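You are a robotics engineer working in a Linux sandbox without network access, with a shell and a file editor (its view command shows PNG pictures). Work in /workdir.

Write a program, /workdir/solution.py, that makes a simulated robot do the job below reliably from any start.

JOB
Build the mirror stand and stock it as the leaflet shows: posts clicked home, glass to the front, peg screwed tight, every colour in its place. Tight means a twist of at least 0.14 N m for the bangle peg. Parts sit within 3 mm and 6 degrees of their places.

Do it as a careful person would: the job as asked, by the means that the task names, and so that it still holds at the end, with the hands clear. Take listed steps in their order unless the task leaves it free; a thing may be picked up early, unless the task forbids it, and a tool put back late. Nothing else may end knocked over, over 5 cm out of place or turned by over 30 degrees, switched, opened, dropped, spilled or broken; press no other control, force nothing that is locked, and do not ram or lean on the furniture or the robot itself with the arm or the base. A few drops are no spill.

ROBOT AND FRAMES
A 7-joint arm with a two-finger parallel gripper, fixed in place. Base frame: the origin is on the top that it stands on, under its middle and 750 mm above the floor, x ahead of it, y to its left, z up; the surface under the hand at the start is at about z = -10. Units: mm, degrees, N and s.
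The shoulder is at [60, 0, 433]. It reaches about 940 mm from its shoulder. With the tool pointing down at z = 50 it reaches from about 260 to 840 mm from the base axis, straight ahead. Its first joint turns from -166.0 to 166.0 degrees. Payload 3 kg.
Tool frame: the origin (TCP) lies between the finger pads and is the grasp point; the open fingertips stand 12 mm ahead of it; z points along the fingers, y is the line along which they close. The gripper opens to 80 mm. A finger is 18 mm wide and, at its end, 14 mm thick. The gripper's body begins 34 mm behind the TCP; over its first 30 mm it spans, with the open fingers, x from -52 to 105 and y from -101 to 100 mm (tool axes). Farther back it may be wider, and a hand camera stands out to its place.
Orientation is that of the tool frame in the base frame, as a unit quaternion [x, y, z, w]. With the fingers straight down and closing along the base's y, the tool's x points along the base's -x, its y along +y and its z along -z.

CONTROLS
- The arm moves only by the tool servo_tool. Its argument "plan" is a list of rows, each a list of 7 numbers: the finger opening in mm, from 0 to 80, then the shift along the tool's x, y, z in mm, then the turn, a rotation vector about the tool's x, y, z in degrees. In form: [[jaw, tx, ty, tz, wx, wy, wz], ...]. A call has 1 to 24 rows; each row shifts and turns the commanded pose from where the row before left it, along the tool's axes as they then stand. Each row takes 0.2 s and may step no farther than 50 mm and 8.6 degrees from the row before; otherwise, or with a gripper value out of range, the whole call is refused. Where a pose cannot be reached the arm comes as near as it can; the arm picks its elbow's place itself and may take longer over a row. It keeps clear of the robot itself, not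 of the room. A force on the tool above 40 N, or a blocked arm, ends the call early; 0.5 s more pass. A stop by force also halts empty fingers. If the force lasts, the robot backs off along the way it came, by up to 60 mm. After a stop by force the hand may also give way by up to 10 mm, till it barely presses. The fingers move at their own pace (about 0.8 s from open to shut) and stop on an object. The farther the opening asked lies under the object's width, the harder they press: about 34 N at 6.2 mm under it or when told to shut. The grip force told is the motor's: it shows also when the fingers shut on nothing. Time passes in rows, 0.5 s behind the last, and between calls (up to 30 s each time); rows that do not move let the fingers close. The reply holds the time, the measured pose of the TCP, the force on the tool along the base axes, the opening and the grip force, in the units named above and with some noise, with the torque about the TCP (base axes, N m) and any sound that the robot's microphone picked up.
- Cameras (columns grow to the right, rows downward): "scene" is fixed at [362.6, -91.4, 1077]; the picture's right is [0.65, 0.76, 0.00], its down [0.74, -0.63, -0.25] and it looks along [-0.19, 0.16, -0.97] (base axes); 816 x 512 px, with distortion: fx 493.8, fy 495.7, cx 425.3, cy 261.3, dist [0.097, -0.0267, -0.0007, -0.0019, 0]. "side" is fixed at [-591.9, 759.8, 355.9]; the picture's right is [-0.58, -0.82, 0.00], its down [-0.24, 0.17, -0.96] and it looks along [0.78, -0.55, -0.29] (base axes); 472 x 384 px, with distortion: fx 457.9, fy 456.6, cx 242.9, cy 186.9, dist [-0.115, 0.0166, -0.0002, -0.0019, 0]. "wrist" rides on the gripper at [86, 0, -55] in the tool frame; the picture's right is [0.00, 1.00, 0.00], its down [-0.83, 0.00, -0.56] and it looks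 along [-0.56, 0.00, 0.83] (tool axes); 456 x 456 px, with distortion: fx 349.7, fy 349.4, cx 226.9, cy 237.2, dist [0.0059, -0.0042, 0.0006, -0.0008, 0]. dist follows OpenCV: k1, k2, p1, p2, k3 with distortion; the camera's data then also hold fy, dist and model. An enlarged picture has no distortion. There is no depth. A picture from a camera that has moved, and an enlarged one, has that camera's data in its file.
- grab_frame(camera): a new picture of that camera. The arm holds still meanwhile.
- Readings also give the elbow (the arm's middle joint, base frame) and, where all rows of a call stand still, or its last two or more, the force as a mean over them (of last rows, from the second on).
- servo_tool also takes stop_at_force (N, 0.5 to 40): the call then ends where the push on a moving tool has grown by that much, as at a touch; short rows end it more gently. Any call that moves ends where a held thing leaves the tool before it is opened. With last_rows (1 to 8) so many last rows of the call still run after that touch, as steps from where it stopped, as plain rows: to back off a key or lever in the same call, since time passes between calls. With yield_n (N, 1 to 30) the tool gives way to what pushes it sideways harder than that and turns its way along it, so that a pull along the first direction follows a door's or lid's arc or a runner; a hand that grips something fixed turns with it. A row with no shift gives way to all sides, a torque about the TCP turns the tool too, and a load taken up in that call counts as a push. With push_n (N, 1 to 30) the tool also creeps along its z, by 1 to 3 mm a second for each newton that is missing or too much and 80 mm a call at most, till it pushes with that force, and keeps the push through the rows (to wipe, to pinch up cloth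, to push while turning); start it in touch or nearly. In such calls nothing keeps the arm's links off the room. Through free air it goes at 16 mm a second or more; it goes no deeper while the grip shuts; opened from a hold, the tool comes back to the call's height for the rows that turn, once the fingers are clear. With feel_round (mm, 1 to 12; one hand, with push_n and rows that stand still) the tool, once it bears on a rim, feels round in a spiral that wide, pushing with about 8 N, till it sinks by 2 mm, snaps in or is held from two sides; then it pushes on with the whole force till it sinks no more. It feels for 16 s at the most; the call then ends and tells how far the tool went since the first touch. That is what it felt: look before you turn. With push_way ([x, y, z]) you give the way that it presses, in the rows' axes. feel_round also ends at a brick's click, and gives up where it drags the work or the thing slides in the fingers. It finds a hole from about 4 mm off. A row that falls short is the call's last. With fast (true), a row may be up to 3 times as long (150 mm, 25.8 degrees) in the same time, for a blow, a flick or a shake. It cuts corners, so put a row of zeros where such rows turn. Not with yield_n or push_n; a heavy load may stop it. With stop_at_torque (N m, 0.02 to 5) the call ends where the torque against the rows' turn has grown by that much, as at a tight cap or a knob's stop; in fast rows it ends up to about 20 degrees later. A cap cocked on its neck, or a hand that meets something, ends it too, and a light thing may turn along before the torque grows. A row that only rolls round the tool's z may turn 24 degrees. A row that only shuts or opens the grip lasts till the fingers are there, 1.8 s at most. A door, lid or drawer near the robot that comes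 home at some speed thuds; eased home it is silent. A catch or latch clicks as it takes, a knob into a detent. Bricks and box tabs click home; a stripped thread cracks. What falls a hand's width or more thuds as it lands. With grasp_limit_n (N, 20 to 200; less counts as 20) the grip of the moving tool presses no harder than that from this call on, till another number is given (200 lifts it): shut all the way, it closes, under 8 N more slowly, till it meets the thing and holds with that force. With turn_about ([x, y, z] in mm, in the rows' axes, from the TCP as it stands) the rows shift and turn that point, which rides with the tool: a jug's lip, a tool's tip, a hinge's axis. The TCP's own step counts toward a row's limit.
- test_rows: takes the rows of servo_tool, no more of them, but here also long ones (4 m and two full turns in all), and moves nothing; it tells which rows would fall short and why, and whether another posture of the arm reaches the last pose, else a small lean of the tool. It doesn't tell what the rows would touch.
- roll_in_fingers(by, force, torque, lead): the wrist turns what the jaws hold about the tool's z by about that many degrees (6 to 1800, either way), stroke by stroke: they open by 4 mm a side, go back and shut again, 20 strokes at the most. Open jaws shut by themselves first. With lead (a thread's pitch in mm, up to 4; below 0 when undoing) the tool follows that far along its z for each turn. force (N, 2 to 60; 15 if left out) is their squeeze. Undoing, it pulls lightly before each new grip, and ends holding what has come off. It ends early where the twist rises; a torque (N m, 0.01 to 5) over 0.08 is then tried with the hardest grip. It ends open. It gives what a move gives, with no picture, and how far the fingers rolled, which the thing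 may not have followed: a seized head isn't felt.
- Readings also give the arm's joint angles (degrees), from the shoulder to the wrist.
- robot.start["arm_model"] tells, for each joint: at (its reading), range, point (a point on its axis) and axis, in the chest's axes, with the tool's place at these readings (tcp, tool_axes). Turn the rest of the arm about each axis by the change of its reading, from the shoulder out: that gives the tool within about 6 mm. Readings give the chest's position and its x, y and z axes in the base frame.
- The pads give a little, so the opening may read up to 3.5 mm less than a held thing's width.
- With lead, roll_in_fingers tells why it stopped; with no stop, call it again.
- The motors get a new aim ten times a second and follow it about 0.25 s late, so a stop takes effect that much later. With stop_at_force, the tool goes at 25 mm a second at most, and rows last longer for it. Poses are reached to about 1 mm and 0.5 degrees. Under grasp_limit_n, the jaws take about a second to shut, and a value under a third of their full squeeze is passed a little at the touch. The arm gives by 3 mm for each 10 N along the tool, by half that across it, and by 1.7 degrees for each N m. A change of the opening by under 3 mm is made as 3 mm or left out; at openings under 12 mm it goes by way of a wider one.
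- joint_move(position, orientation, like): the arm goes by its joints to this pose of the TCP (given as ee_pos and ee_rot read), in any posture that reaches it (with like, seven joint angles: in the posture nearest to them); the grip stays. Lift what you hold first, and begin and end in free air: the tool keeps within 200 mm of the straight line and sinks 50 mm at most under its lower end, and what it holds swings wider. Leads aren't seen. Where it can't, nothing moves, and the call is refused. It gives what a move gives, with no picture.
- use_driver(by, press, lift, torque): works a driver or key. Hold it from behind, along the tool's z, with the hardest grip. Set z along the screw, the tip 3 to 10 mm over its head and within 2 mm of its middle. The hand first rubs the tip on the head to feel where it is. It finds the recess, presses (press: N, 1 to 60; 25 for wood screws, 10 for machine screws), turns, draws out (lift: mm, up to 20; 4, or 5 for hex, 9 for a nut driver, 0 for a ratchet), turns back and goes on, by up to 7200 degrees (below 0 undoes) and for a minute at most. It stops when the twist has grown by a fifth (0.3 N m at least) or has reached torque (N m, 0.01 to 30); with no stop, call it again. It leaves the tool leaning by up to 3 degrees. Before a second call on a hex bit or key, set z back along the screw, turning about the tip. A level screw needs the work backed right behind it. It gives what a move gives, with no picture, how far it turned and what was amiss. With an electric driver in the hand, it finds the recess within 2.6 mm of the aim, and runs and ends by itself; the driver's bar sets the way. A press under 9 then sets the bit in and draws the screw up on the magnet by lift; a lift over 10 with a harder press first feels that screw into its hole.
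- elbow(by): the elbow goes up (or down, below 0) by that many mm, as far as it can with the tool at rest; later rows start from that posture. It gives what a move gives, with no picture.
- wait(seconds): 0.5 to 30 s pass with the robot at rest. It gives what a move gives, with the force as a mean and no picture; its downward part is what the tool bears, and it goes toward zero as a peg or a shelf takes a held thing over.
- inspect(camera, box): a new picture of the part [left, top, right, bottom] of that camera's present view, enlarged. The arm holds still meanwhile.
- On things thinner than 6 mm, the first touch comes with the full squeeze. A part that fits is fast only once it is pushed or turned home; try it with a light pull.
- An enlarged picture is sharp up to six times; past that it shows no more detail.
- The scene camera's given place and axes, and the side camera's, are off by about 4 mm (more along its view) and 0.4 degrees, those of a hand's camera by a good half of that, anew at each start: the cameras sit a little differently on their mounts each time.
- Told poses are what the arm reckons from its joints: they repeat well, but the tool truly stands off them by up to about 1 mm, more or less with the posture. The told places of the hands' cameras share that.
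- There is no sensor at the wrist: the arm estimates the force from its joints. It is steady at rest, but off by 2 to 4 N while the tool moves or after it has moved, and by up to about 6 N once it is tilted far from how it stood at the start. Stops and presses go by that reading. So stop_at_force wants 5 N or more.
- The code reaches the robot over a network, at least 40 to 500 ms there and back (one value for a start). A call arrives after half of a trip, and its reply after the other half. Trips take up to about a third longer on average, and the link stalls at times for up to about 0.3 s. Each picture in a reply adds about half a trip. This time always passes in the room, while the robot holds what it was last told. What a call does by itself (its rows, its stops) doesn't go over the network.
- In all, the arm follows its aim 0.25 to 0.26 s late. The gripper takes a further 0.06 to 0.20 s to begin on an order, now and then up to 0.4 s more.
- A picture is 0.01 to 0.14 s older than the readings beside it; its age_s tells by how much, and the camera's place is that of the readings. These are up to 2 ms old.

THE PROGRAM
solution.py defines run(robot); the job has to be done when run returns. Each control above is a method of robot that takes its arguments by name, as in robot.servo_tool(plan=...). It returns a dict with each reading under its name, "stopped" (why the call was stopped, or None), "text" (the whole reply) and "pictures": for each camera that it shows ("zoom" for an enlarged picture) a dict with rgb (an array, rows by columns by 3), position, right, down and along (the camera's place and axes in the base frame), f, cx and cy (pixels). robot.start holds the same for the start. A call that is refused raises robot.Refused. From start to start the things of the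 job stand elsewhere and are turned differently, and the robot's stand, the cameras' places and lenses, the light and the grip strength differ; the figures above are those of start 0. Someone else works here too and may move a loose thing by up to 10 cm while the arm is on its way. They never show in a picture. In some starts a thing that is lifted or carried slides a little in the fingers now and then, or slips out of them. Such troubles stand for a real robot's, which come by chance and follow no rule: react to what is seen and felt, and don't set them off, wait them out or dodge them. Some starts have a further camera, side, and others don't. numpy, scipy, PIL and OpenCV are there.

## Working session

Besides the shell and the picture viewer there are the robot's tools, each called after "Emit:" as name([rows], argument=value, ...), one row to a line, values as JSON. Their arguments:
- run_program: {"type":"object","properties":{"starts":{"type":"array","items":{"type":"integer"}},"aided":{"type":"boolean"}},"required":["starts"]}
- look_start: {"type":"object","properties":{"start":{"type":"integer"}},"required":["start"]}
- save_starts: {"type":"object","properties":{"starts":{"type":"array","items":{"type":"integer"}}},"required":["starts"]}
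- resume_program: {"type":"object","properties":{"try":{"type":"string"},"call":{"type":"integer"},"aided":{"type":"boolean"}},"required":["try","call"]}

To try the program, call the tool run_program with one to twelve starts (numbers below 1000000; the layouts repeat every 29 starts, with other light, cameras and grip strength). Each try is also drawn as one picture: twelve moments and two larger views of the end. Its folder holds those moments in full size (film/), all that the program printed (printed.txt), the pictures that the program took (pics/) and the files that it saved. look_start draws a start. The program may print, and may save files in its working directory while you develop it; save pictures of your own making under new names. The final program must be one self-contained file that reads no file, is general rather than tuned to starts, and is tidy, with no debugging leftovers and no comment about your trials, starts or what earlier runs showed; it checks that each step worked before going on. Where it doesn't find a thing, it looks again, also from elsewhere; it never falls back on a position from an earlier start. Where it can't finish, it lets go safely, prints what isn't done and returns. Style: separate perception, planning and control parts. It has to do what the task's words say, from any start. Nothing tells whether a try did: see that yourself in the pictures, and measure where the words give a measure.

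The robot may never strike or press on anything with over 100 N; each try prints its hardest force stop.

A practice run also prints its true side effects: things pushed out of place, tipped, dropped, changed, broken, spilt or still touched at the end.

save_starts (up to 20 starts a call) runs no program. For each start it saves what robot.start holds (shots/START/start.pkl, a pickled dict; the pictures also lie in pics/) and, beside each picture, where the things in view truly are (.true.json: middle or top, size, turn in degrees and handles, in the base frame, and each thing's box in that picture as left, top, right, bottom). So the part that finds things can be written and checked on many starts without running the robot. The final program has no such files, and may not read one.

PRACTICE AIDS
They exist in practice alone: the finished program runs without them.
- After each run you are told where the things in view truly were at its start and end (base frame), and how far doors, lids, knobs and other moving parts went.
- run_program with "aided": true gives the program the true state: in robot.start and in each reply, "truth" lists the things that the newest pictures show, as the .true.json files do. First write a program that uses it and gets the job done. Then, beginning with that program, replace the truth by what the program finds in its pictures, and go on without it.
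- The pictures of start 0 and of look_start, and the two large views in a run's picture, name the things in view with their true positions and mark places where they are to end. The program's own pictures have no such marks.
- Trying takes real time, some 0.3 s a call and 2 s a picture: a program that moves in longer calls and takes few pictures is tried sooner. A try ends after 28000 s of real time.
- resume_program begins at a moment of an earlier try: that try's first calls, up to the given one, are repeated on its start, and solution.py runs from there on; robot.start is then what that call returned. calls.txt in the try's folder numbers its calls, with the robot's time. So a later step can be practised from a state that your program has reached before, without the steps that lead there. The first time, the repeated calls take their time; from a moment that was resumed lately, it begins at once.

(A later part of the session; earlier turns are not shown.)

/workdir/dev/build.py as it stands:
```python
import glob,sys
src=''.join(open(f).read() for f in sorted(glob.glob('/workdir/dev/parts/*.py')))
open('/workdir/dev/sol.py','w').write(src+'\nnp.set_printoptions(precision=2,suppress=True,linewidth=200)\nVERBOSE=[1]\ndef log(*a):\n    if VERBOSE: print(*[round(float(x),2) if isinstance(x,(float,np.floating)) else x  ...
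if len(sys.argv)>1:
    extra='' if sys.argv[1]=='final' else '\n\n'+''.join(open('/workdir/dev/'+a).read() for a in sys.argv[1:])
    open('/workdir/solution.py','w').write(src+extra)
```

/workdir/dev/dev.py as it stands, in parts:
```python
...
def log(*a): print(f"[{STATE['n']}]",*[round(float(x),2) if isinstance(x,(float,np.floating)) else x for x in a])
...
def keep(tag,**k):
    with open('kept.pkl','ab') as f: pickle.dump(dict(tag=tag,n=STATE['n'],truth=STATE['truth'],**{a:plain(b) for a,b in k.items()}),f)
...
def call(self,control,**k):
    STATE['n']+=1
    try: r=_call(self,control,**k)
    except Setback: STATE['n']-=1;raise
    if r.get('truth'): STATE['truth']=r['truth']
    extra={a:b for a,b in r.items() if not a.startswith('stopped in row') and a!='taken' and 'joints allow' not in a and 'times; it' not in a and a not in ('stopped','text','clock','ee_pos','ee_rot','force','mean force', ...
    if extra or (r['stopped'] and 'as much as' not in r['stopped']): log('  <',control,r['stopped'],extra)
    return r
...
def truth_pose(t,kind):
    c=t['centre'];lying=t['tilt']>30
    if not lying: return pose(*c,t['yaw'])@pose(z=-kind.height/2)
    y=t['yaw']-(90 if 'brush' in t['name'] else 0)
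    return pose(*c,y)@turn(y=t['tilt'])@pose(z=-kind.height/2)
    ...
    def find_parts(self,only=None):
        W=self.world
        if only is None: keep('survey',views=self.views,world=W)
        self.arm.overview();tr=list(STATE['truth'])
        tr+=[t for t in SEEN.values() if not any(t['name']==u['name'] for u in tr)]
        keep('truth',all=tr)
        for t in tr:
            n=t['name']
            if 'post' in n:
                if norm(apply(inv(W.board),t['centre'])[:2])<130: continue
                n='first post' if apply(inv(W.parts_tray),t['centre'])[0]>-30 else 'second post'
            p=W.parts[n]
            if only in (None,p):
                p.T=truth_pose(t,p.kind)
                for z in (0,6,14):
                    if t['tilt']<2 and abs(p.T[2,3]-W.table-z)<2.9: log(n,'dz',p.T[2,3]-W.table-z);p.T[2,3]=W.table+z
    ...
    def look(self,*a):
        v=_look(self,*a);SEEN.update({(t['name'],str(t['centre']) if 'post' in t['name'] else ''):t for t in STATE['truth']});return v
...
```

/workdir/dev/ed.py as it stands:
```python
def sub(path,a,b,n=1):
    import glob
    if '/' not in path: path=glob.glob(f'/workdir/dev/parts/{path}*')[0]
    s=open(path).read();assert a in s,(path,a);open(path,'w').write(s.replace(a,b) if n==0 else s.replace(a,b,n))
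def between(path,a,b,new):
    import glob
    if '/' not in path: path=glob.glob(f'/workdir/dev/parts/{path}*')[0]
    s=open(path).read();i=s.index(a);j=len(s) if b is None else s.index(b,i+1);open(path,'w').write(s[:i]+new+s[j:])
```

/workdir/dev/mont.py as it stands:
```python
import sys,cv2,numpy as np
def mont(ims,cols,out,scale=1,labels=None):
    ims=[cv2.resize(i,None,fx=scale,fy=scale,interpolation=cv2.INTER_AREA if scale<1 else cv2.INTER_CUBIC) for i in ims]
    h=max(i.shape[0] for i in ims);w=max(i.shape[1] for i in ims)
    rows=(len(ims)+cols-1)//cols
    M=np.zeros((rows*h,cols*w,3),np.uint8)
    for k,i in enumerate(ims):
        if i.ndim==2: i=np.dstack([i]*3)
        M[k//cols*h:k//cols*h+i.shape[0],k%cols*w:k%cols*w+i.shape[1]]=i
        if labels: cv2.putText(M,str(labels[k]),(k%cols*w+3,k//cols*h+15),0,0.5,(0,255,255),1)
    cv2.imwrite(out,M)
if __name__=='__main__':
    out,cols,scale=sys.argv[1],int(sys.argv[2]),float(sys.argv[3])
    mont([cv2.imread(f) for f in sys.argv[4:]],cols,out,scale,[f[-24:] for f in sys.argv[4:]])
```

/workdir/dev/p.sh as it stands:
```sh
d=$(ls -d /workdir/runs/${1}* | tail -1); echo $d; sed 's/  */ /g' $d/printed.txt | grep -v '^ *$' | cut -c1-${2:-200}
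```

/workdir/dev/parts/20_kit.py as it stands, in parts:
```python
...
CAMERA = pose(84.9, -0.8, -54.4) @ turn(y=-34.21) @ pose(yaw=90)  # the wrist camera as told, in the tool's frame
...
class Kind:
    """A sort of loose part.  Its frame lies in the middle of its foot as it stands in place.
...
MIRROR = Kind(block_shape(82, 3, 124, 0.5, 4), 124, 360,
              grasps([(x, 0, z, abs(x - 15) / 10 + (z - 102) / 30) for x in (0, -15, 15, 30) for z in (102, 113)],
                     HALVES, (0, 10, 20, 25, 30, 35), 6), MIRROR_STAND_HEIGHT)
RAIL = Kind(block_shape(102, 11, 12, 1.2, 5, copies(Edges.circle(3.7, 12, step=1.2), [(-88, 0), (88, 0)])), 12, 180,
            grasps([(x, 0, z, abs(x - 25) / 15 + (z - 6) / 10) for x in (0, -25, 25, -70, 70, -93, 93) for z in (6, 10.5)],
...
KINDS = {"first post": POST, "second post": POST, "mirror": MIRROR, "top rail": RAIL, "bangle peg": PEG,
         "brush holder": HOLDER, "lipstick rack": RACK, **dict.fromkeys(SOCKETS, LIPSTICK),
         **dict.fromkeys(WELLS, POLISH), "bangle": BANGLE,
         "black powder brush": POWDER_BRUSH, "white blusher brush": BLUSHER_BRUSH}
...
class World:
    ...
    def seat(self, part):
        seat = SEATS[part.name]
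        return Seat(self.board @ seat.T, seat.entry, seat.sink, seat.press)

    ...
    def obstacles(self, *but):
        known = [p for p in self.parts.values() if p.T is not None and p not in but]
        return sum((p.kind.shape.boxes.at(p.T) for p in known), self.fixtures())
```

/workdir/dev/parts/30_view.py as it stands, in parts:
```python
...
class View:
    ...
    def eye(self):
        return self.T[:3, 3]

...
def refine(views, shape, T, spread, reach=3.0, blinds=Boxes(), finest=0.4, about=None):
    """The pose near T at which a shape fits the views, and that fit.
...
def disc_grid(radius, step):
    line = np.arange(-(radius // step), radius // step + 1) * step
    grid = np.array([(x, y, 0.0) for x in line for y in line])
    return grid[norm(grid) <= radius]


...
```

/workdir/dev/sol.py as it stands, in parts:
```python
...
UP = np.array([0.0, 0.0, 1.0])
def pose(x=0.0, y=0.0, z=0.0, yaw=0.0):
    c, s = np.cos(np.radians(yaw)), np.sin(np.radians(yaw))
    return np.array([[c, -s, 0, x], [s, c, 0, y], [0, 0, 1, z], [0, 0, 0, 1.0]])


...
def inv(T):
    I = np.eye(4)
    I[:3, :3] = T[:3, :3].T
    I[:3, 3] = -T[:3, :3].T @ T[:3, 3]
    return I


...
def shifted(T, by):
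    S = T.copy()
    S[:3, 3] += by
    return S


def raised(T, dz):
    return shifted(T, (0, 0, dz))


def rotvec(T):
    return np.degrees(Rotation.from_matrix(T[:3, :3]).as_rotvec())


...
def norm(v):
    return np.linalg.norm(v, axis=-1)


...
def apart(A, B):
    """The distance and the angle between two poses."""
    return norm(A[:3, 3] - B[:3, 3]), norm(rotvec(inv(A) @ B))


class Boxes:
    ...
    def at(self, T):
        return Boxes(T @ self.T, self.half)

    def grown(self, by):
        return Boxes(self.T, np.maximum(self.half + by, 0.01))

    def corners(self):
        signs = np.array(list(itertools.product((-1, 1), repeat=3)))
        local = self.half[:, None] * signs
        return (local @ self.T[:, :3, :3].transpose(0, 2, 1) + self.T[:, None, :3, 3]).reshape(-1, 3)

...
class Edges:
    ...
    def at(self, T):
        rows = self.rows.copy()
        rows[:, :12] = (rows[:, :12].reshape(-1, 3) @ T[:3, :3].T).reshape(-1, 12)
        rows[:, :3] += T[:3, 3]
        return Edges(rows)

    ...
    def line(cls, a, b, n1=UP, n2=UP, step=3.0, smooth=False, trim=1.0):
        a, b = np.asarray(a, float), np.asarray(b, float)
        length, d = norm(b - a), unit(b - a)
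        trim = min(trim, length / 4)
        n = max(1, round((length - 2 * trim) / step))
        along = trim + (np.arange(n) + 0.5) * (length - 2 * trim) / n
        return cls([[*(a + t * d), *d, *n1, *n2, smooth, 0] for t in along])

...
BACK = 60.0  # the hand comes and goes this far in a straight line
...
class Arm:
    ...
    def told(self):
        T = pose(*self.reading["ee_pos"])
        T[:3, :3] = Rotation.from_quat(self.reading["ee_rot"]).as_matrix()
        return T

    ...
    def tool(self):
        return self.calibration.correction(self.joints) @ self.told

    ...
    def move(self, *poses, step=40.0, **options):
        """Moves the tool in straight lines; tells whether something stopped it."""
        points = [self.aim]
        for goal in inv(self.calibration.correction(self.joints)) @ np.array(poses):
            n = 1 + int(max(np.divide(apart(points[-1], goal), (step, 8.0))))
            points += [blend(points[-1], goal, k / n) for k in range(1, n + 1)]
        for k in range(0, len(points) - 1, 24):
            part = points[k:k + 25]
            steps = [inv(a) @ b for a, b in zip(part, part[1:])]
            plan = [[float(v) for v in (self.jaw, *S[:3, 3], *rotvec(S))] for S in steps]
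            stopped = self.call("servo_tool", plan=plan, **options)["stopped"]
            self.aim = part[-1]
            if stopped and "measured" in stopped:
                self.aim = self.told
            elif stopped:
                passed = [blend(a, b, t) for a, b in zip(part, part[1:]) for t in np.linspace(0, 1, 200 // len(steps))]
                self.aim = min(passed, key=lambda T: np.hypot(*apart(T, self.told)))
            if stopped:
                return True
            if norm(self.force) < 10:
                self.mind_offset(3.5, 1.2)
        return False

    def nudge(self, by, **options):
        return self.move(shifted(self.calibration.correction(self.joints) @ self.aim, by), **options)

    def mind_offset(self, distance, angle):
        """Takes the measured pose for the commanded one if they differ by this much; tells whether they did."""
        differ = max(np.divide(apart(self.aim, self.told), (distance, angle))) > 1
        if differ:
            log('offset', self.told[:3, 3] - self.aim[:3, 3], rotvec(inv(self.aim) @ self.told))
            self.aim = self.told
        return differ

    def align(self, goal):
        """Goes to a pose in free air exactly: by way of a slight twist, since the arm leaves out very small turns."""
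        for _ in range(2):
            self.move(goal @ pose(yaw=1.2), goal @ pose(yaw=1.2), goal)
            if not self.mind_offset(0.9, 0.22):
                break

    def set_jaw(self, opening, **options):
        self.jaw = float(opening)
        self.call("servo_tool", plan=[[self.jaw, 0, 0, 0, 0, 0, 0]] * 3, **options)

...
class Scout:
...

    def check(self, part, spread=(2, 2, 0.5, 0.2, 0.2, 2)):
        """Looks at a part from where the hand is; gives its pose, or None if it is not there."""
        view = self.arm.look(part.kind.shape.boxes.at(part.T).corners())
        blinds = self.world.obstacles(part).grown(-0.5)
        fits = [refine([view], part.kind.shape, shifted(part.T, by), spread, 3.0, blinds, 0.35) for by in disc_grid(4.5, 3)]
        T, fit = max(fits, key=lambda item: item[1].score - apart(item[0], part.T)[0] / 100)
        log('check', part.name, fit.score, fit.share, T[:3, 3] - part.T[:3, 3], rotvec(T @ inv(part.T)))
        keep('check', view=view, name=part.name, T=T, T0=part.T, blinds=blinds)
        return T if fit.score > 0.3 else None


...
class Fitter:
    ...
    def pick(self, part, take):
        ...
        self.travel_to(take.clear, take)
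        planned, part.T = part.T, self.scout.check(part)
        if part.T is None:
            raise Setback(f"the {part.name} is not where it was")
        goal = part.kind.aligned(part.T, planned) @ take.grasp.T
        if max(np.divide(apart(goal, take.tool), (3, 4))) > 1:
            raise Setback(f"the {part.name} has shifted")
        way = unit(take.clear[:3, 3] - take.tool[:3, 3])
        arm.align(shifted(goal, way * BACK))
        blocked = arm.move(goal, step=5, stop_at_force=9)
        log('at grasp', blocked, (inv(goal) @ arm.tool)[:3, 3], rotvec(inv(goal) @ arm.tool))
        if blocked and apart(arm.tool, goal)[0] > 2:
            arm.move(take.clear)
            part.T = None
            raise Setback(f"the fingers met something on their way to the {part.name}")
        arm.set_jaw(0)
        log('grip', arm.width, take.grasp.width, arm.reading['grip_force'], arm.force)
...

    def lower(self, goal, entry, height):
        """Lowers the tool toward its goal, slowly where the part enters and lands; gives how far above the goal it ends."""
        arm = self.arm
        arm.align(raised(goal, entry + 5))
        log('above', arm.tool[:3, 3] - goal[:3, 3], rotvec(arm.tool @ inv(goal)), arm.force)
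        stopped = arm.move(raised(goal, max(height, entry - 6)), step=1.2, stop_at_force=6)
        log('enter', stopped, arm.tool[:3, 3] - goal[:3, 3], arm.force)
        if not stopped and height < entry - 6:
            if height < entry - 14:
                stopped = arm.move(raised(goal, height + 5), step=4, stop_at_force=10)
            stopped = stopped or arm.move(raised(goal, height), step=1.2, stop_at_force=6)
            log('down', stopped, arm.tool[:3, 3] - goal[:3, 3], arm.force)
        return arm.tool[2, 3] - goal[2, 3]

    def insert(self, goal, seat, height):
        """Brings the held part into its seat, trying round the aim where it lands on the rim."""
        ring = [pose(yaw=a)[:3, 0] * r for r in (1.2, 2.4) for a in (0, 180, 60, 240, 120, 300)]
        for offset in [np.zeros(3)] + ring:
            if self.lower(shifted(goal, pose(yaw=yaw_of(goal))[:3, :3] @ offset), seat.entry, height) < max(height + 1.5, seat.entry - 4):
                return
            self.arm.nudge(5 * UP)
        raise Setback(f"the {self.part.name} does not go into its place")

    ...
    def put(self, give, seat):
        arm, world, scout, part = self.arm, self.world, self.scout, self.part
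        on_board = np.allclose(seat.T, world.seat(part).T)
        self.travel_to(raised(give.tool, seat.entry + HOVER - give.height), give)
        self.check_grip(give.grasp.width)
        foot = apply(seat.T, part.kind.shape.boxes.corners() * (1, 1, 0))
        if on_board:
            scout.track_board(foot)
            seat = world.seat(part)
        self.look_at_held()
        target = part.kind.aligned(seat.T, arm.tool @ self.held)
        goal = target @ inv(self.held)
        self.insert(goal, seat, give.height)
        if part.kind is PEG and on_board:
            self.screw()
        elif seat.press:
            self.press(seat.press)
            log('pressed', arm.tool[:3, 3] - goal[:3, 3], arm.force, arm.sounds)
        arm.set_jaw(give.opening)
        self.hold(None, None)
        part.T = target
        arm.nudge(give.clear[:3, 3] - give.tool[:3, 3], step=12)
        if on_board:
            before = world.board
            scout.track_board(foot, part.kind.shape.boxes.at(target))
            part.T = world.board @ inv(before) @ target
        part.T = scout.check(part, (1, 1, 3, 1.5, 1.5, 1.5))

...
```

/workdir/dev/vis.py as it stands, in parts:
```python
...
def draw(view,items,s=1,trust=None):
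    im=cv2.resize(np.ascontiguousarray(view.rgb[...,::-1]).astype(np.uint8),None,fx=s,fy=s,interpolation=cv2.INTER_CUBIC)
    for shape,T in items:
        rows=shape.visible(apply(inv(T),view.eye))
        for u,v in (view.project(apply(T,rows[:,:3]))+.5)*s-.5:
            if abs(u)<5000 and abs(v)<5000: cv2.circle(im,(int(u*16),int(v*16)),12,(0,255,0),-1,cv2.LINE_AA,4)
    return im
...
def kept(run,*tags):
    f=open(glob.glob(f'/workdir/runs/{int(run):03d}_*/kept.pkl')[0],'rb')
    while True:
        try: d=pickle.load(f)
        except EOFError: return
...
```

Emit:
resume_program(try="011_start16", call=46, aided=true)

```text
start 16: the program ran to its end; ended at 274 s after 122 calls; force stops 0; side effects: mirror is still touched; picture: runs/017_start16/film.png
truly, at the start (base frame, mm): mirror middle [344.0, 345.0, 65.0], turned -90.0 degrees; top rail middle [159.0, 343.0, 17.0], turned -90.0 degrees; bangle middle [400.0, -374.0, 11.0], turned -87.0 degrees; lipstick rack middle [218.0, -289.0, 17.0], turned -87.0 degrees; brush holder middle [247.0, -398.0, 25.0], turned -87.0 degrees; red lipstick middle [296.0, -353.0, 39.0], turned -98.0 degrees; pink lipstick middle [279.0, -318.0, 39.0], turned 174.0 degrees; orange lipstick middle [334.0, -358.0, 39.0], turned -87.0 degrees; purple lipstick middle [390.0, -447.0, 33.0], turned 113.0 degrees; teal nail polish middle [338.0, -238.0, 36.0], turned -87.0 degrees; yellow nail polish middle [292.0, -224.0, 36.0], turned -75.0 degrees; black powder brush middle [403.0, -234.0, 64.0], turned -87.0 degrees; white blusher brush middle [406.0, -289.0, 64.0], turned -87.0 degrees; grooved post middle [244.0, 404.0, 77.0], turned -90.0 degrees; grooved post middle [244.0, 344.0, 77.0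], turned -90.0 degrees; bangle peg middle [245.0, 274.0, 29.0], turned 90.0 degrees
truly, at the end (base frame, mm): mirror middle [376.0, 3.0, 212.0], turned -87.0 degrees; top rail middle [159.0, 343.0, 17.0], turned -90.0 degrees; bangle middle [400.0, -374.0, 11.0], turned -87.0 degrees; lipstick rack middle [218.0, -289.0, 17.0], turned -87.0 degrees; brush holder middle [247.0, -398.0, 25.0], turned -87.0 degrees; red lipstick middle [296.0, -353.0, 39.0], turned -98.0 degrees; pink lipstick middle [279.0, -318.0, 39.0], turned 174.0 degrees; orange lipstick middle [334.0, -358.0, 39.0], turned -87.0 degrees; purple lipstick middle [390.0, -447.0, 33.0], turned 113.0 degrees; teal nail polish middle [338.0, -238.0, 36.0], turned -87.0 degrees; yellow nail polish middle [292.0, -224.0, 36.0], turned -75.0 degrees; black powder brush middle [403.0, -234.0, 64.0], turned -87.0 degrees; white blusher brush middle [406.0, -289.0, 64.0], turned -87.0 degrees; grooved post middle [369.0, 93.0, 81.0], turned -87.0 degrees; grooved post middle [379.0, -83.0, 81.0], turned -87.0 degrees; bangle peg middle [245.0, 274.0, 29.0], turned 90.0 degrees
                                                                                                                                                                                                                                                                                                                                                                                                                                                                                                                                                                                                                                                                                                                                                                                                                                                                                                                                                                                                                                                                                                                                                                                                                                                                                   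                                                                                                                                                                                                                                                                                                                                                                                                                                                                                                                                                                                                                                                                                                                                                                                                                                                                                                                                                                                                                                                      
open: ['mirror', 'top rail', 'bangle peg', 'brush holder', 'lipstick rack', 'red lipstick', 'pink lipstick', 'orange lipstick', 'purple lipstick', 'teal nail polish', 'yellow nail polish', 'bangle', 'black powder brush', 'white blusher brush'] 215 s
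```

```bash
cd /workdir && sh dev/p.sh 017 150 | head -150
```

```text
/workdir/runs/017_start16
[46] MARK 0 s
[46] == first post 0.07 0.3 lean 0.0 [ 0. 0. 125.] h 0.0 [ 61.86 18.28 0. 155.34 0. 6.38 -28.14] [ -14.13 13.6 0. 165.71 0. 0.68 -107.53]
[49] check first post 0.82 0.88 [-2.11 2.21 -0.08] [-0. 0.11 0.33]
[50] offset [ 0.51 -0.11 -0.35] [0.16 0.07 0.17]
[52] at grasp False [-0.07 -0.03 0.16] [0.2 0.11 0.09]
[53] grip 21.5 22 40.8 [-2.97 -0.55 0.37]
[57] board 0.84 [ 0.04 0.01 -0. ] -0.23
[58] held 0.82 [ 0.1 -0.1 -0.1] [-0.25 0.39 -0.04]
[59] offset [ 0.58 -0.23 -1.27] [ 0.23 -0.05 -0.21]
[60] offset [-0.32 0.59 0.02] [-0.32 -0.01 0.11]
[60] above [-0.37 0.54 17.02] [-0.02 0.32 -0.11] [-3.2 -1. 0.5]
[61] enter False [0.3 0.09 5.9 ] [-1.6 -1.3 0.7]
[62] down True [0.71 0.54 2.19] [-2.7 -1.2 6.9]
[63] < servo_tool stopped in row 9: the force on the tool changed by as much as was asked; the commanded pose now lies on the row's line, as far along
[63] pressed [0.16 0.28 1.2 ] [-1.9 -0.4 3.7] snap
[66] board 0.83 [ 0.17 -0.34 -0. ] -0.21
[67] check first post 0.81 0.97 [0.05 1.32 0.8 ] [ 0.3 0.22 -0.5 ]
[67] placed first post True 1.27 0.63
[67] MARK 38 s
[67] == second post 0.19 0.33 lean 7.0 [ -0.37 0. 124.98] h 0.0 [ 66.38 22.95 -0.77 141.7 -6.94 21.88 -17.76] [ 39.26 13.96 -22.47 164.87 -20.75 4.21 
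[69] check second post 0.86 0.9 [-2.8 1.83 -0.03] [0.01 0.12 0.27]
Setback: the second post has shifted
[69] MARK 42 s
[69] == second post 0.2 0.33 lean 7.0 [ -0.37 0. 124.98] h 0.0 [ 66.38 23.01 -0.43 141.56 -6.94 22. -17.72] [ 39.26 13.96 -22.47 164.87 -20.75 4.21 -5
[71] check second post 0.84 0.89 [ 0.07 0.08 -0.12] [ 0.01 -0.01 0.11]
[72] offset [ 0.61 -0.6 -0.02] [ 0.26 -0.16 0.18]
[73] offset [-0.39 -0.2 0.08] [-0.29 0.24 -0.17]
[74] at grasp False [ 0.01 0.66 -0.08] [-0.04 -0.27 -0.08]
[75] grip 22.0 22 40.5 [-4.25 0.41 0.62]
[78] board 0.8 [-0.9 0.2 0. ] 0.29
[79] held 0.8 [ 0.29 -0.17 -0.22] [-0.18 0.28 -0.09]
[80] above [-0.05 -0.01 16.19] [0. 0.02 0.17] [-3.4 -0.6 1.2]
[81] enter False [0.36 0.17 5.05] [-5. -1.2 0.3]
[82] down True [0.35 0.29 2.63] [-1.7 -1.1 1.3]
[83] < servo_tool stopped in row 14: the force on the tool changed by as much as was asked; the commanded pose now lies on the row's line, as far alon
[83] pressed [-0.36 0.2 1.13] [-3.2 -0.3 2.1] snapsnap
[86] board 0.81 [-0.58 -0.3 0. ] 0.11
[87] check second post 0.81 0.98 [ 0.35 -0.2 1.01] [-0.23 0.05 -0.41]
[87] placed second post True 1.1 0.47
[87] MARK 74 s
[87] == mirror 0.25 0.77 lean 10.0 [ 14.48 -0. 104.95] h 0.0 [ 53.12 25.98 -3.28 141.16 -13.86 21.16 -26.63] [ 33.8 18.18 -36.51 165.32 -38.39 -1.18 -
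[89] check mirror 0.8 0.99 [-1.46 1.6 0.1 ] [-0. 0.02 0.63]
[90] offset [-0.55 -0.1 0.96] [ 0.11 0.06 -0.14]
[91] offset [ 0.16 0.21 -0.44] [-0.24 -0.1 0.15]
[92] at grasp False [-0.28 -0.08 0.13] [0.18 0.03 0.18]
[93] grip 6.0 6 40.6 [-4.92 -1.81 1.32]
[96] board 0.84 [ 0.5 -0.09 0. ] 0.09
[97] held 0.86 [-0.05 -0.16 -0.02] [-0.08 0.36 -0.23]
[98] offset [ 0.55 0.22 -0.08] [ 0.31 0.03 -0.08]
[99] offset [0.45 0.22 0.09] [-0.2 -0.16 0.19]
[99] above [ 0.45 0.23 131.09] [ 0.15 0.17 -0.22] [-3.2 -1.4 -0.2]
[100] enter False [ -0.18 -0.39 119.84] [-2.1 -1. 0.1]
[103] down True [-0.19 1.16 1.29] [-1.7 -1. 0.8]
[104] pressed [0.31 1.16 1.39] [-2.9 -1.9 -1.4] snapsnap
[107] board 0.85 [0.49 0.39 0. ] 0.1
[108] check mirror 0.85 0.95 [ 4.13 -2.53 6.88] [ 0.47 -1.65 0.05]
[108] placed mirror False 7.85 1.72
[108] MARK 119 s
[108] == mirror 0.79 0.65 lean 20.0 [-13.97 0. 104.82] h 0.0 [ 18.65 13.55 -13.38 159.15 78.25 23.93 15.14] [-13.55 15.29 17.87 159.42 69.37 16.44 21.
[111] check mirror 0.9 0.89 [-0.78 1.74 0.19] [-0.02 0.03 0.07]
[112] offset [ 0.09 1.58 -0.43] [ 0.09 -0.31 -0.25]
[113] offset [0.1 0.39 0.17] [-0.04 0.27 -0.1 ]
[114] at grasp False [-0.4 0.09 0.52] [ 0.04 0.14 -0.07]
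[115] grip 6.0 6 40.9 [-4.73 -1.48 3.79]
[119] board 0.87 [ 0.49 0.2 -0. ] 0.02
[120] held 0.85 [ 0.18 -0.14 7.71] [-0.01 3.15 -0.12]
[121] offset [-0.01 0.5 -0.7 ] [0.24 0.28 0.15]
[122] offset [-0.42 -0.01 0.08] [-0.34 -0.39 -0.18]
[122] above [ -0.41 -0.02 131.08] [-0.37 -0.4 0.07] [-2. -0.2 0.3]
[123] enter True [ -0.31 -0.11 130.08] [-2.9 0.9 0.9]
[125] offset [-0.08 0.14 -0.93] [0.28 0.11 0. ]
[126] offset [-0.05 0.09 -0.12] [ 0.28 0.12 -0. ]
[126] above [ -0.05 0.08 130.88] [0.1 0.27 0.08] [-3.3 -0.4 -0.6]
[127] enter True [ 0.75 0.31 128.49] [-2.6 -0.5 0.5]
[129] above [ 0.02 -0.61 130.38] [ 0.03 -0.11 -0.13] [-3.2 -0.8 -0.7]
[130] enter True [ 0.23 -0.21 129.98] [-3.9 -0.8 -0.5]
[132] offset [ 0.93 -0.3 0.27] [-0.49 0.01 0.21]
[133] offset [-0.84 0.24 -1.02] [ 0.47 -0.04 -0.14]
[133] above [ -0.85 0.22 129.99] [-0.07 0.4 0.27] [-2.8 -2.1 -1.7]
[134] enter True [ -0.74 0.14 129.58] [-1.8 -0.9 -0.5]
[136] offset [ 0.6 -0.11 0.27] [-0.3 0.01 0.08]
[137] offset [-0.68 -0.27 -0.32] [-0.21 0.27 -0.08]
[137] above [ -0.68 -0.27 130.68] [ 0.28 -0.2 0.01] [-1.3 -0.5 -0.5]
[138] enter True [ 0.12 -0.16 130.38] [-2. 0.1 -0.8]
[140] offset [ 0.57 -0.11 -0.32] [ 0.2 -0.47 0.07]
[141] offset [-0.51 0.62 -0.42] [-0.05 0.12 0.03]
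[141] above [ -0.52 0.63 130.58] [ 0.12 -0.04 -0.04] [-3. -1.4 -0.4]
[142] enter True [ 0.69 0.25 129.98] [-3.1 -0.4 2. ]
[144] offset [ 1.05 -0.01 -0.23] [ 0.04 0.02 -0.03]
[145] above [ -0.52 -0.18 130.98] [0.19 0.03 0.05] [-2.5 -0.5 -0.3]
[146] enter True [ -0.41 0.14 129.68] [-2.3 -1.5 -1. ]
[148] above [ -0.58 -0.22 130.88] [-0.05 -0.22 0.01] [-2.2 0.6 -1.7]
[149] enter True [ -0.67 1.34 124.49] [-3.1 0. -1. ]
[151] offset [-0.01 0. 0.29] [-0.13 0.19 -0.07]
[152] offset [-0.35 -0.12 -0.21] [ 0.11 -0.22 0.06]
[152] above [ -0.35 -0.13 130.79] [-0.23 0.11 -0.02] [-4. -1.5 -1.5]
[153] enter True [ 0.05 -0.12 129.69] [-2.9 -1.3 -1.5]
[155] offset [-0.62 -0.06 -0.52] [-0.12 0.18 -0.06]
[156] offset [0.43 0.7 0.59] [ 0.12 -0.05 -0.03]
[156] above [ 0.42 0.68 131.58] [-0.06 0.11 0.06] [-2.9 -1.4 -0.7]
[157] enter True [ 0.43 0.1 128.99] [-3.5 0.1 1.3]
[159] above [ 0.45 -0.53 130.69] [-0.14 0.03 -0.03] [-3.7 -1.9 0.7]
[160] enter True [ 0.85 -0.31 129.19] [-2.2 -1.6 0.5]
[162] offset [ 0.57 0.05 -0.71] [ 0.05 -0.13 -0.04]
[163] above [ -0.31 -0.62 131.09] [0.19 0.03 0.05] [-2.1 -1.4 -2.3]
[164] enter True [ -0.1 -0.41 129.59] [-1.9 -0.8 0.8]
[166] above [ 0.18 0.07 131.18] [0.11 0.11 0.06] [-2.6 -2. -1.2]
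[167] enter True [ -0.2 0.53 125.6 ] [-2.6 1. -0.2]
Setback: the mirror does not go into its place
ENDED holding
[168] MARK 215 s
open: ['mirror', 'top rail', 'bangle peg', 'brush holder', 'lipstick rack', 'red lipstick', 'pink lipstick', 'orange lipstick', 'purple lipstick', 'te
```

```bash
cd /workdir && cat > dev/ov.py <<'E'
import sys
from vis import *
ns=list(map(int,sys.argv[2:]));ims=[];lab=[]
for d in kept(sys.argv[1],'check','held','seat'):
    if d['n'] in ns:
        sh=d['shape'] if d['tag']=='seat' else KINDS[d['name']].shape
        v=d['view'];F=v.tool if d['tag']=='held' else np.eye(4)
        v.rgb=255*(v.rgb/255)**.8
        im=draw(v,[(sh,F@d['T'])],1.3);i0=draw(v,[(sh,F@d['T0'])],1.3)
        m=(i0[...,1].astype(int)-i0[...,0]>120)&(i0[...,2]<90);im[m]=(0,0,255)
        ims.append(im);lab.append(f"{d['tag']} {d['n']}")
mont(ims,min(3,len(ims)),'/tmp/a.png',1,lab)
E
python3 dev/ov.py 17 89 97 108 111 120 96
```

```text
(no output)
```

View /tmp/a.png

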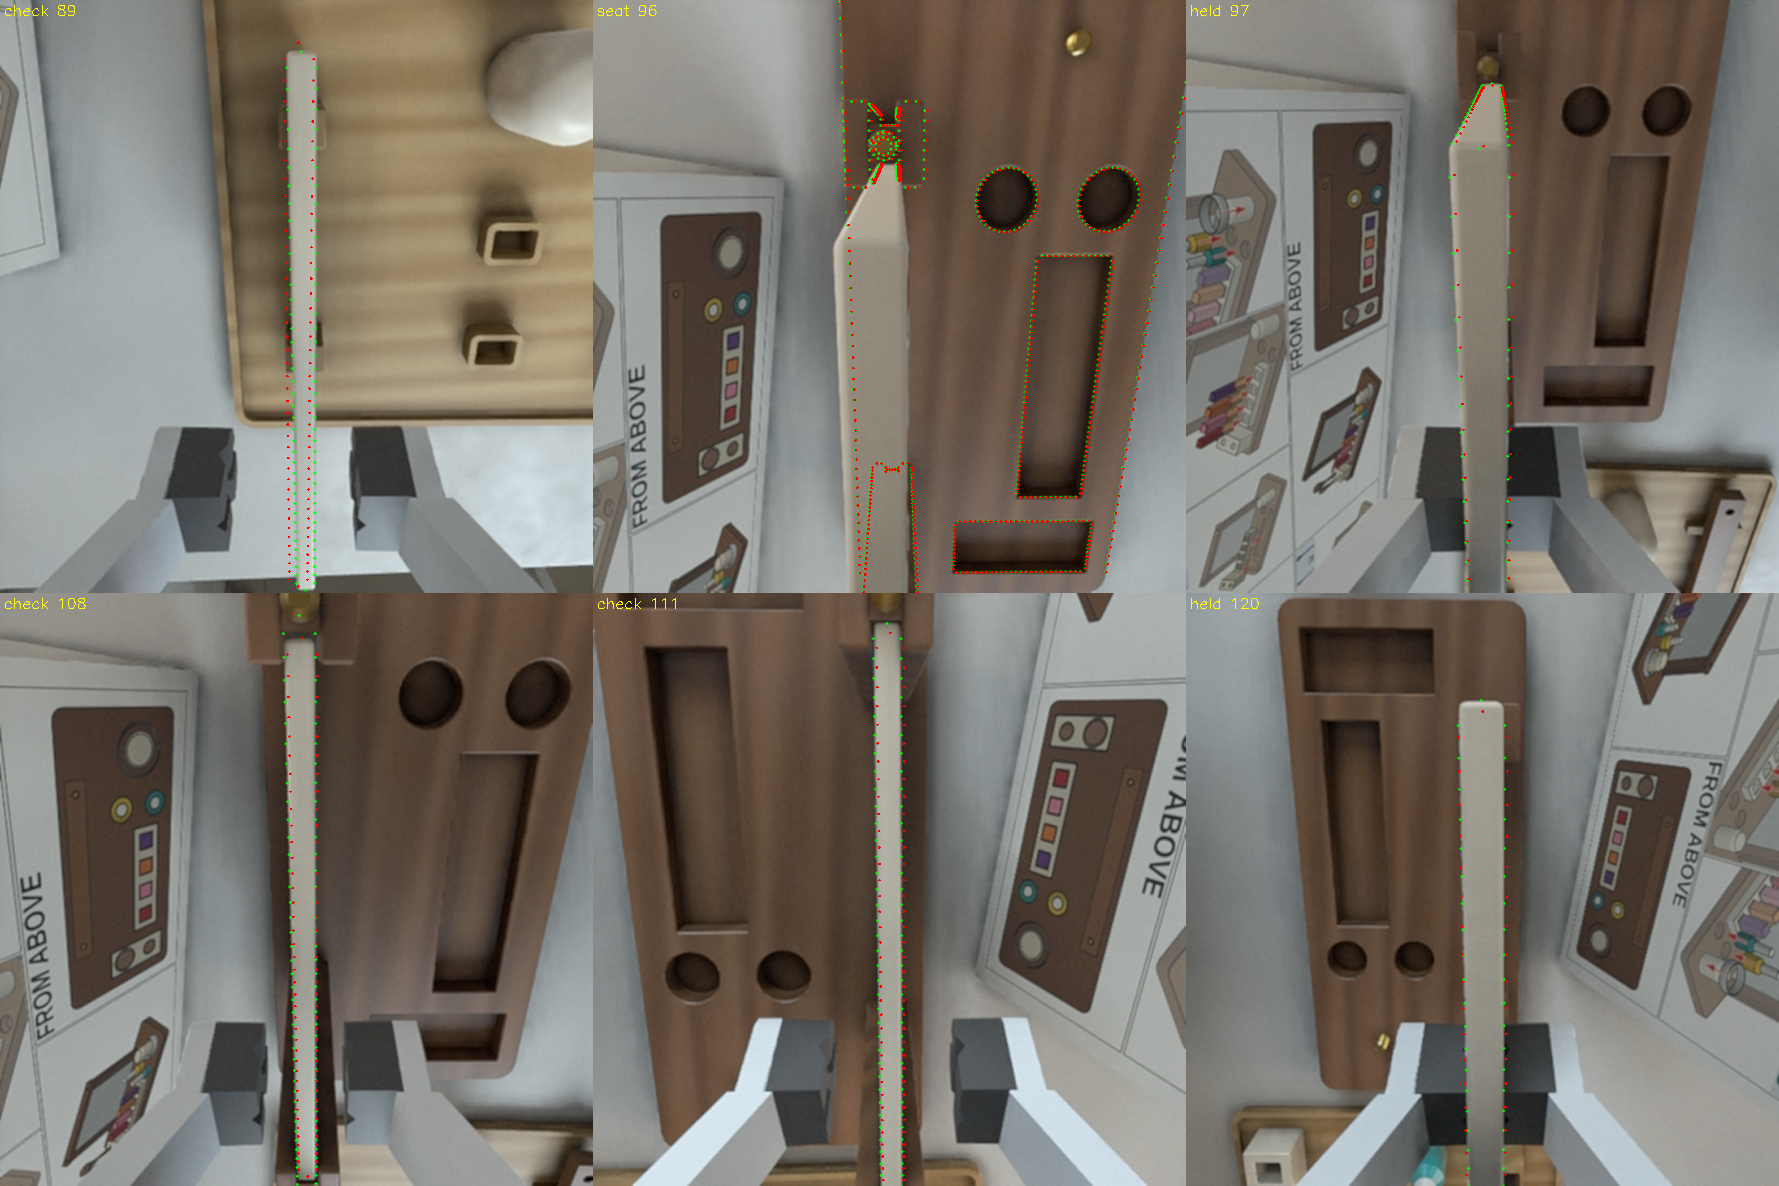

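```bash
cd /workdir
python3 - <<'E'
import sys;sys.path.insert(0,'dev')
from ed import *
sub('10','n = max(1, round((length - 2 * trim) / step))','n = max(1, round((length - 2 * trim) / step), 0 if smooth else min(6, round(length)))')
between('60','            if norm(self.force) < 10:','    def nudge','''            if norm(self.force) < 10 and max(np.divide(apart(self.aim, self.told), (3.0, 1.2))) > 1:
                log('offset', self.told[:3, 3] - self.aim[:3, 3], rotvec(inv(self.aim) @ self.told), self.reading['text'][-150:])
                self.aim = self.told
        return False

''')
between('60','    def mind_offset','    def set_jaw','')
sub('20','''RAIL = Kind(''','''for way in MIRROR.grasps:  # the camera should see past its end, down to its lower corner
    way.cost += 4 * (abs((way.T @ CAMERA)[0, 3]) < 90)
RAIL = Kind(''')
between('62','    def check(',None,'''    def check(self, part, seat=None):
        """Looks at a part from where the hand is; gives its pose, or None if it is not there.

        A part that stands free may be off sideways, and one in a seat may sit too high.
        """
        view = self.arm.look(part.kind.shape.boxes.at(part.T).corners())
        blinds = self.world.obstacles(part).grown(-0.5)
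        starts, spread = disc_grid(4.5, 3), (2, 2, 0.3, 0.2, 0.2, 2)
        if seat is not None:
            starts, spread = np.outer(np.arange(0, min(seat.entry, 30) + 1, 3), UP), (0.4, 0.4, 1.5, 1, 1, 1.5)
        fits = [refine([view], part.kind.shape, shifted(part.T, by), spread, 3.0, blinds, 0.35, part.T[:3, 3])
                for by in starts]
        T, fit = max(fits, key=lambda item: item[1].score - apart(item[0], part.T)[0] / 100)
        log('check', part.name, fit.score, fit.share, T[:3, 3] - part.T[:3, 3], rotvec(T @ inv(part.T)))
        keep('check', view=view, name=part.name, T=T, T0=part.T, blinds=blinds)
        return T if fit.score > 0.3 else None
''')
sub('64','scout.check(part, (1, 1, 3, 1.5, 1.5, 1.5))','scout.check(part, seat if seat.entry else None)')
sub('64','arm.align(shifted(goal, way * BACK))','arm.move(shifted(goal, way * BACK))')
between('64','    def lower(','    def insert(','''    def lower(self, goal, entry, height):
        """Lowers the tool toward its goal, slowly where the part enters and lands; gives how far above the goal it ends."""
        arm, foot = self.arm, self.held[:3, 3]
        arm.move(raised(goal, entry + 7))
        goal = shifted(goal, (goal - arm.tool)[:3, :3] @ foot * (1, 1, 0))  # makes up for a slight tilt of the hand
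        arm.move(raised(goal, entry + 4))
        log('above', arm.tool[:3, 3] - goal[:3, 3], rotvec(arm.tool @ inv(goal)), arm.force)
        stopped = arm.move(raised(goal, max(height, entry - 6)), step=1.2, stop_at_force=6)
        log('enter', stopped, arm.tool[:3, 3] - goal[:3, 3], arm.force)
        if not stopped and height < entry - 6:
            if height < entry - 14:
                stopped = arm.move(raised(goal, height + 5), step=4, stop_at_force=10)
            stopped = stopped or arm.move(raised(goal, height), step=1.2, stop_at_force=6)
            log('down', stopped, arm.tool[:3, 3] - goal[:3, 3], arm.force)
        return arm.tool[2, 3] - goal[2, 3]

''')
sub('/workdir/dev/dev.py',"log('  <',control,r['stopped'],extra)","log('  <',control,extra,r['stopped'] if r['stopped'] and 'as much as' not in r['stopped'] else '')")
sub('/workdir/dev/dev.py',"p.T=truth_pose(t,p.kind)","p.T=pose(60)@pose(yaw=.3)@pose(-60)@truth_pose(t,p.kind)")
E
echo '{"aided":1,"resume":["017_start16",87],"first":"011_start16"}' > dev/cfg.json;python3 dev/build.py dev.py
```

```text
(no output)
```

Emit:
resume_program(try="017_start16", call=87, aided=true)

```text
start 16: the program ran to its end; ended at 593 s after 224 calls; force stops 4, the hardest at 49 N; side effects: purple lipstick is still touched; picture: runs/018_start16/film.png
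truly, at the start (base frame, mm): mirror middle [344.0, 345.0, 65.0], turned -90.0 degrees; top rail middle [159.0, 343.0, 17.0], turned -90.0 degrees; bangle middle [400.0, -374.0, 11.0], turned -87.0 degrees; lipstick rack middle [218.0, -289.0, 17.0], turned -87.0 degrees; brush holder middle [247.0, -398.0, 25.0], turned -87.0 degrees; red lipstick middle [296.0, -353.0, 39.0], turned -98.0 degrees; pink lipstick middle [279.0, -318.0, 39.0], turned 174.0 degrees; orange lipstick middle [334.0, -358.0, 39.0], turned -87.0 degrees; purple lipstick middle [390.0, -447.0, 33.0], turned 113.0 degrees; teal nail polish middle [338.0, -238.0, 36.0], turned -87.0 degrees; yellow nail polish middle [292.0, -224.0, 36.0], turned -75.0 degrees; black powder brush middle [403.0, -234.0, 64.0], turned -87.0 degrees; white blusher brush middle [406.0, -289.0, 64.0], turned -87.0 degrees; grooved post middle [244.0, 404.0, 77.0], turned -90.0 degrees; grooved post middle [244.0, 344.0, 77.0], turned -90.0 degrees; bangle peg middle [245.0, 274.0, 29.0], turned 90.0 degrees
truly, at the end (base frame, mm): mirror middle [374.0, 4.0, 81.0], turned -87.0 degrees; top rail middle [374.0, 4.0, 150.0], turned 93.0 degrees; bangle middle [400.0, -374.0, 11.0], turned -87.0 degrees; lipstick rack middle [282.0, 31.0, 21.0], turned 93.0 degrees; brush holder middle [290.0, 135.0, 29.0], turned 93.0 degrees; red lipstick middle [279.0, 81.0, 47.0], turned -88.0 degrees; pink lipstick middle [281.0, 48.0, 47.0], turned -87.0 degrees; orange lipstick middle [334.0, -358.0, 39.0], turned -87.0 degrees; purple lipstick middle [287.0, -18.0, 79.0], turned 93.0 degrees; teal nail polish middle [338.0, -238.0, 36.0], turned -87.0 degrees; yellow nail polish middle [293.0, -198.0, 22.0], turned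 -40.0 degrees; black powder brush middle [403.0, -234.0, 64.0], turned -87.0 degrees; white blusher brush middle [406.0, -289.0, 64.0], turned -87.0 degrees; grooved post middle [369.0, 93.0, 81.0], turned -87.0 degrees; grooved post middle [379.0, -83.0, 81.0], turned -87.0 degrees; bangle peg middle [301.0, -124.0, 45.0], turned -10.0 degrees
                                                                                                                                                                                                                                                                                                                                                                                                                                                                                                                                                                                                                                                                                                                                                                                                                                                                                                                                                                                                                                                                                                                                                                                                                                                                                                                                                                                                                                                                                                                                                                                                                                                                                                                                                                                                                                                                                                                                                                                                                                                                                                                                    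                                                                                                                                                                                                                                                                                          
open: ['pink lipstick', 'orange lipstick', 'purple lipstick', 'teal nail polish', 'yellow nail polish', 'bangle', 'black powder brush', 'white blusher brush'] 504 s
```

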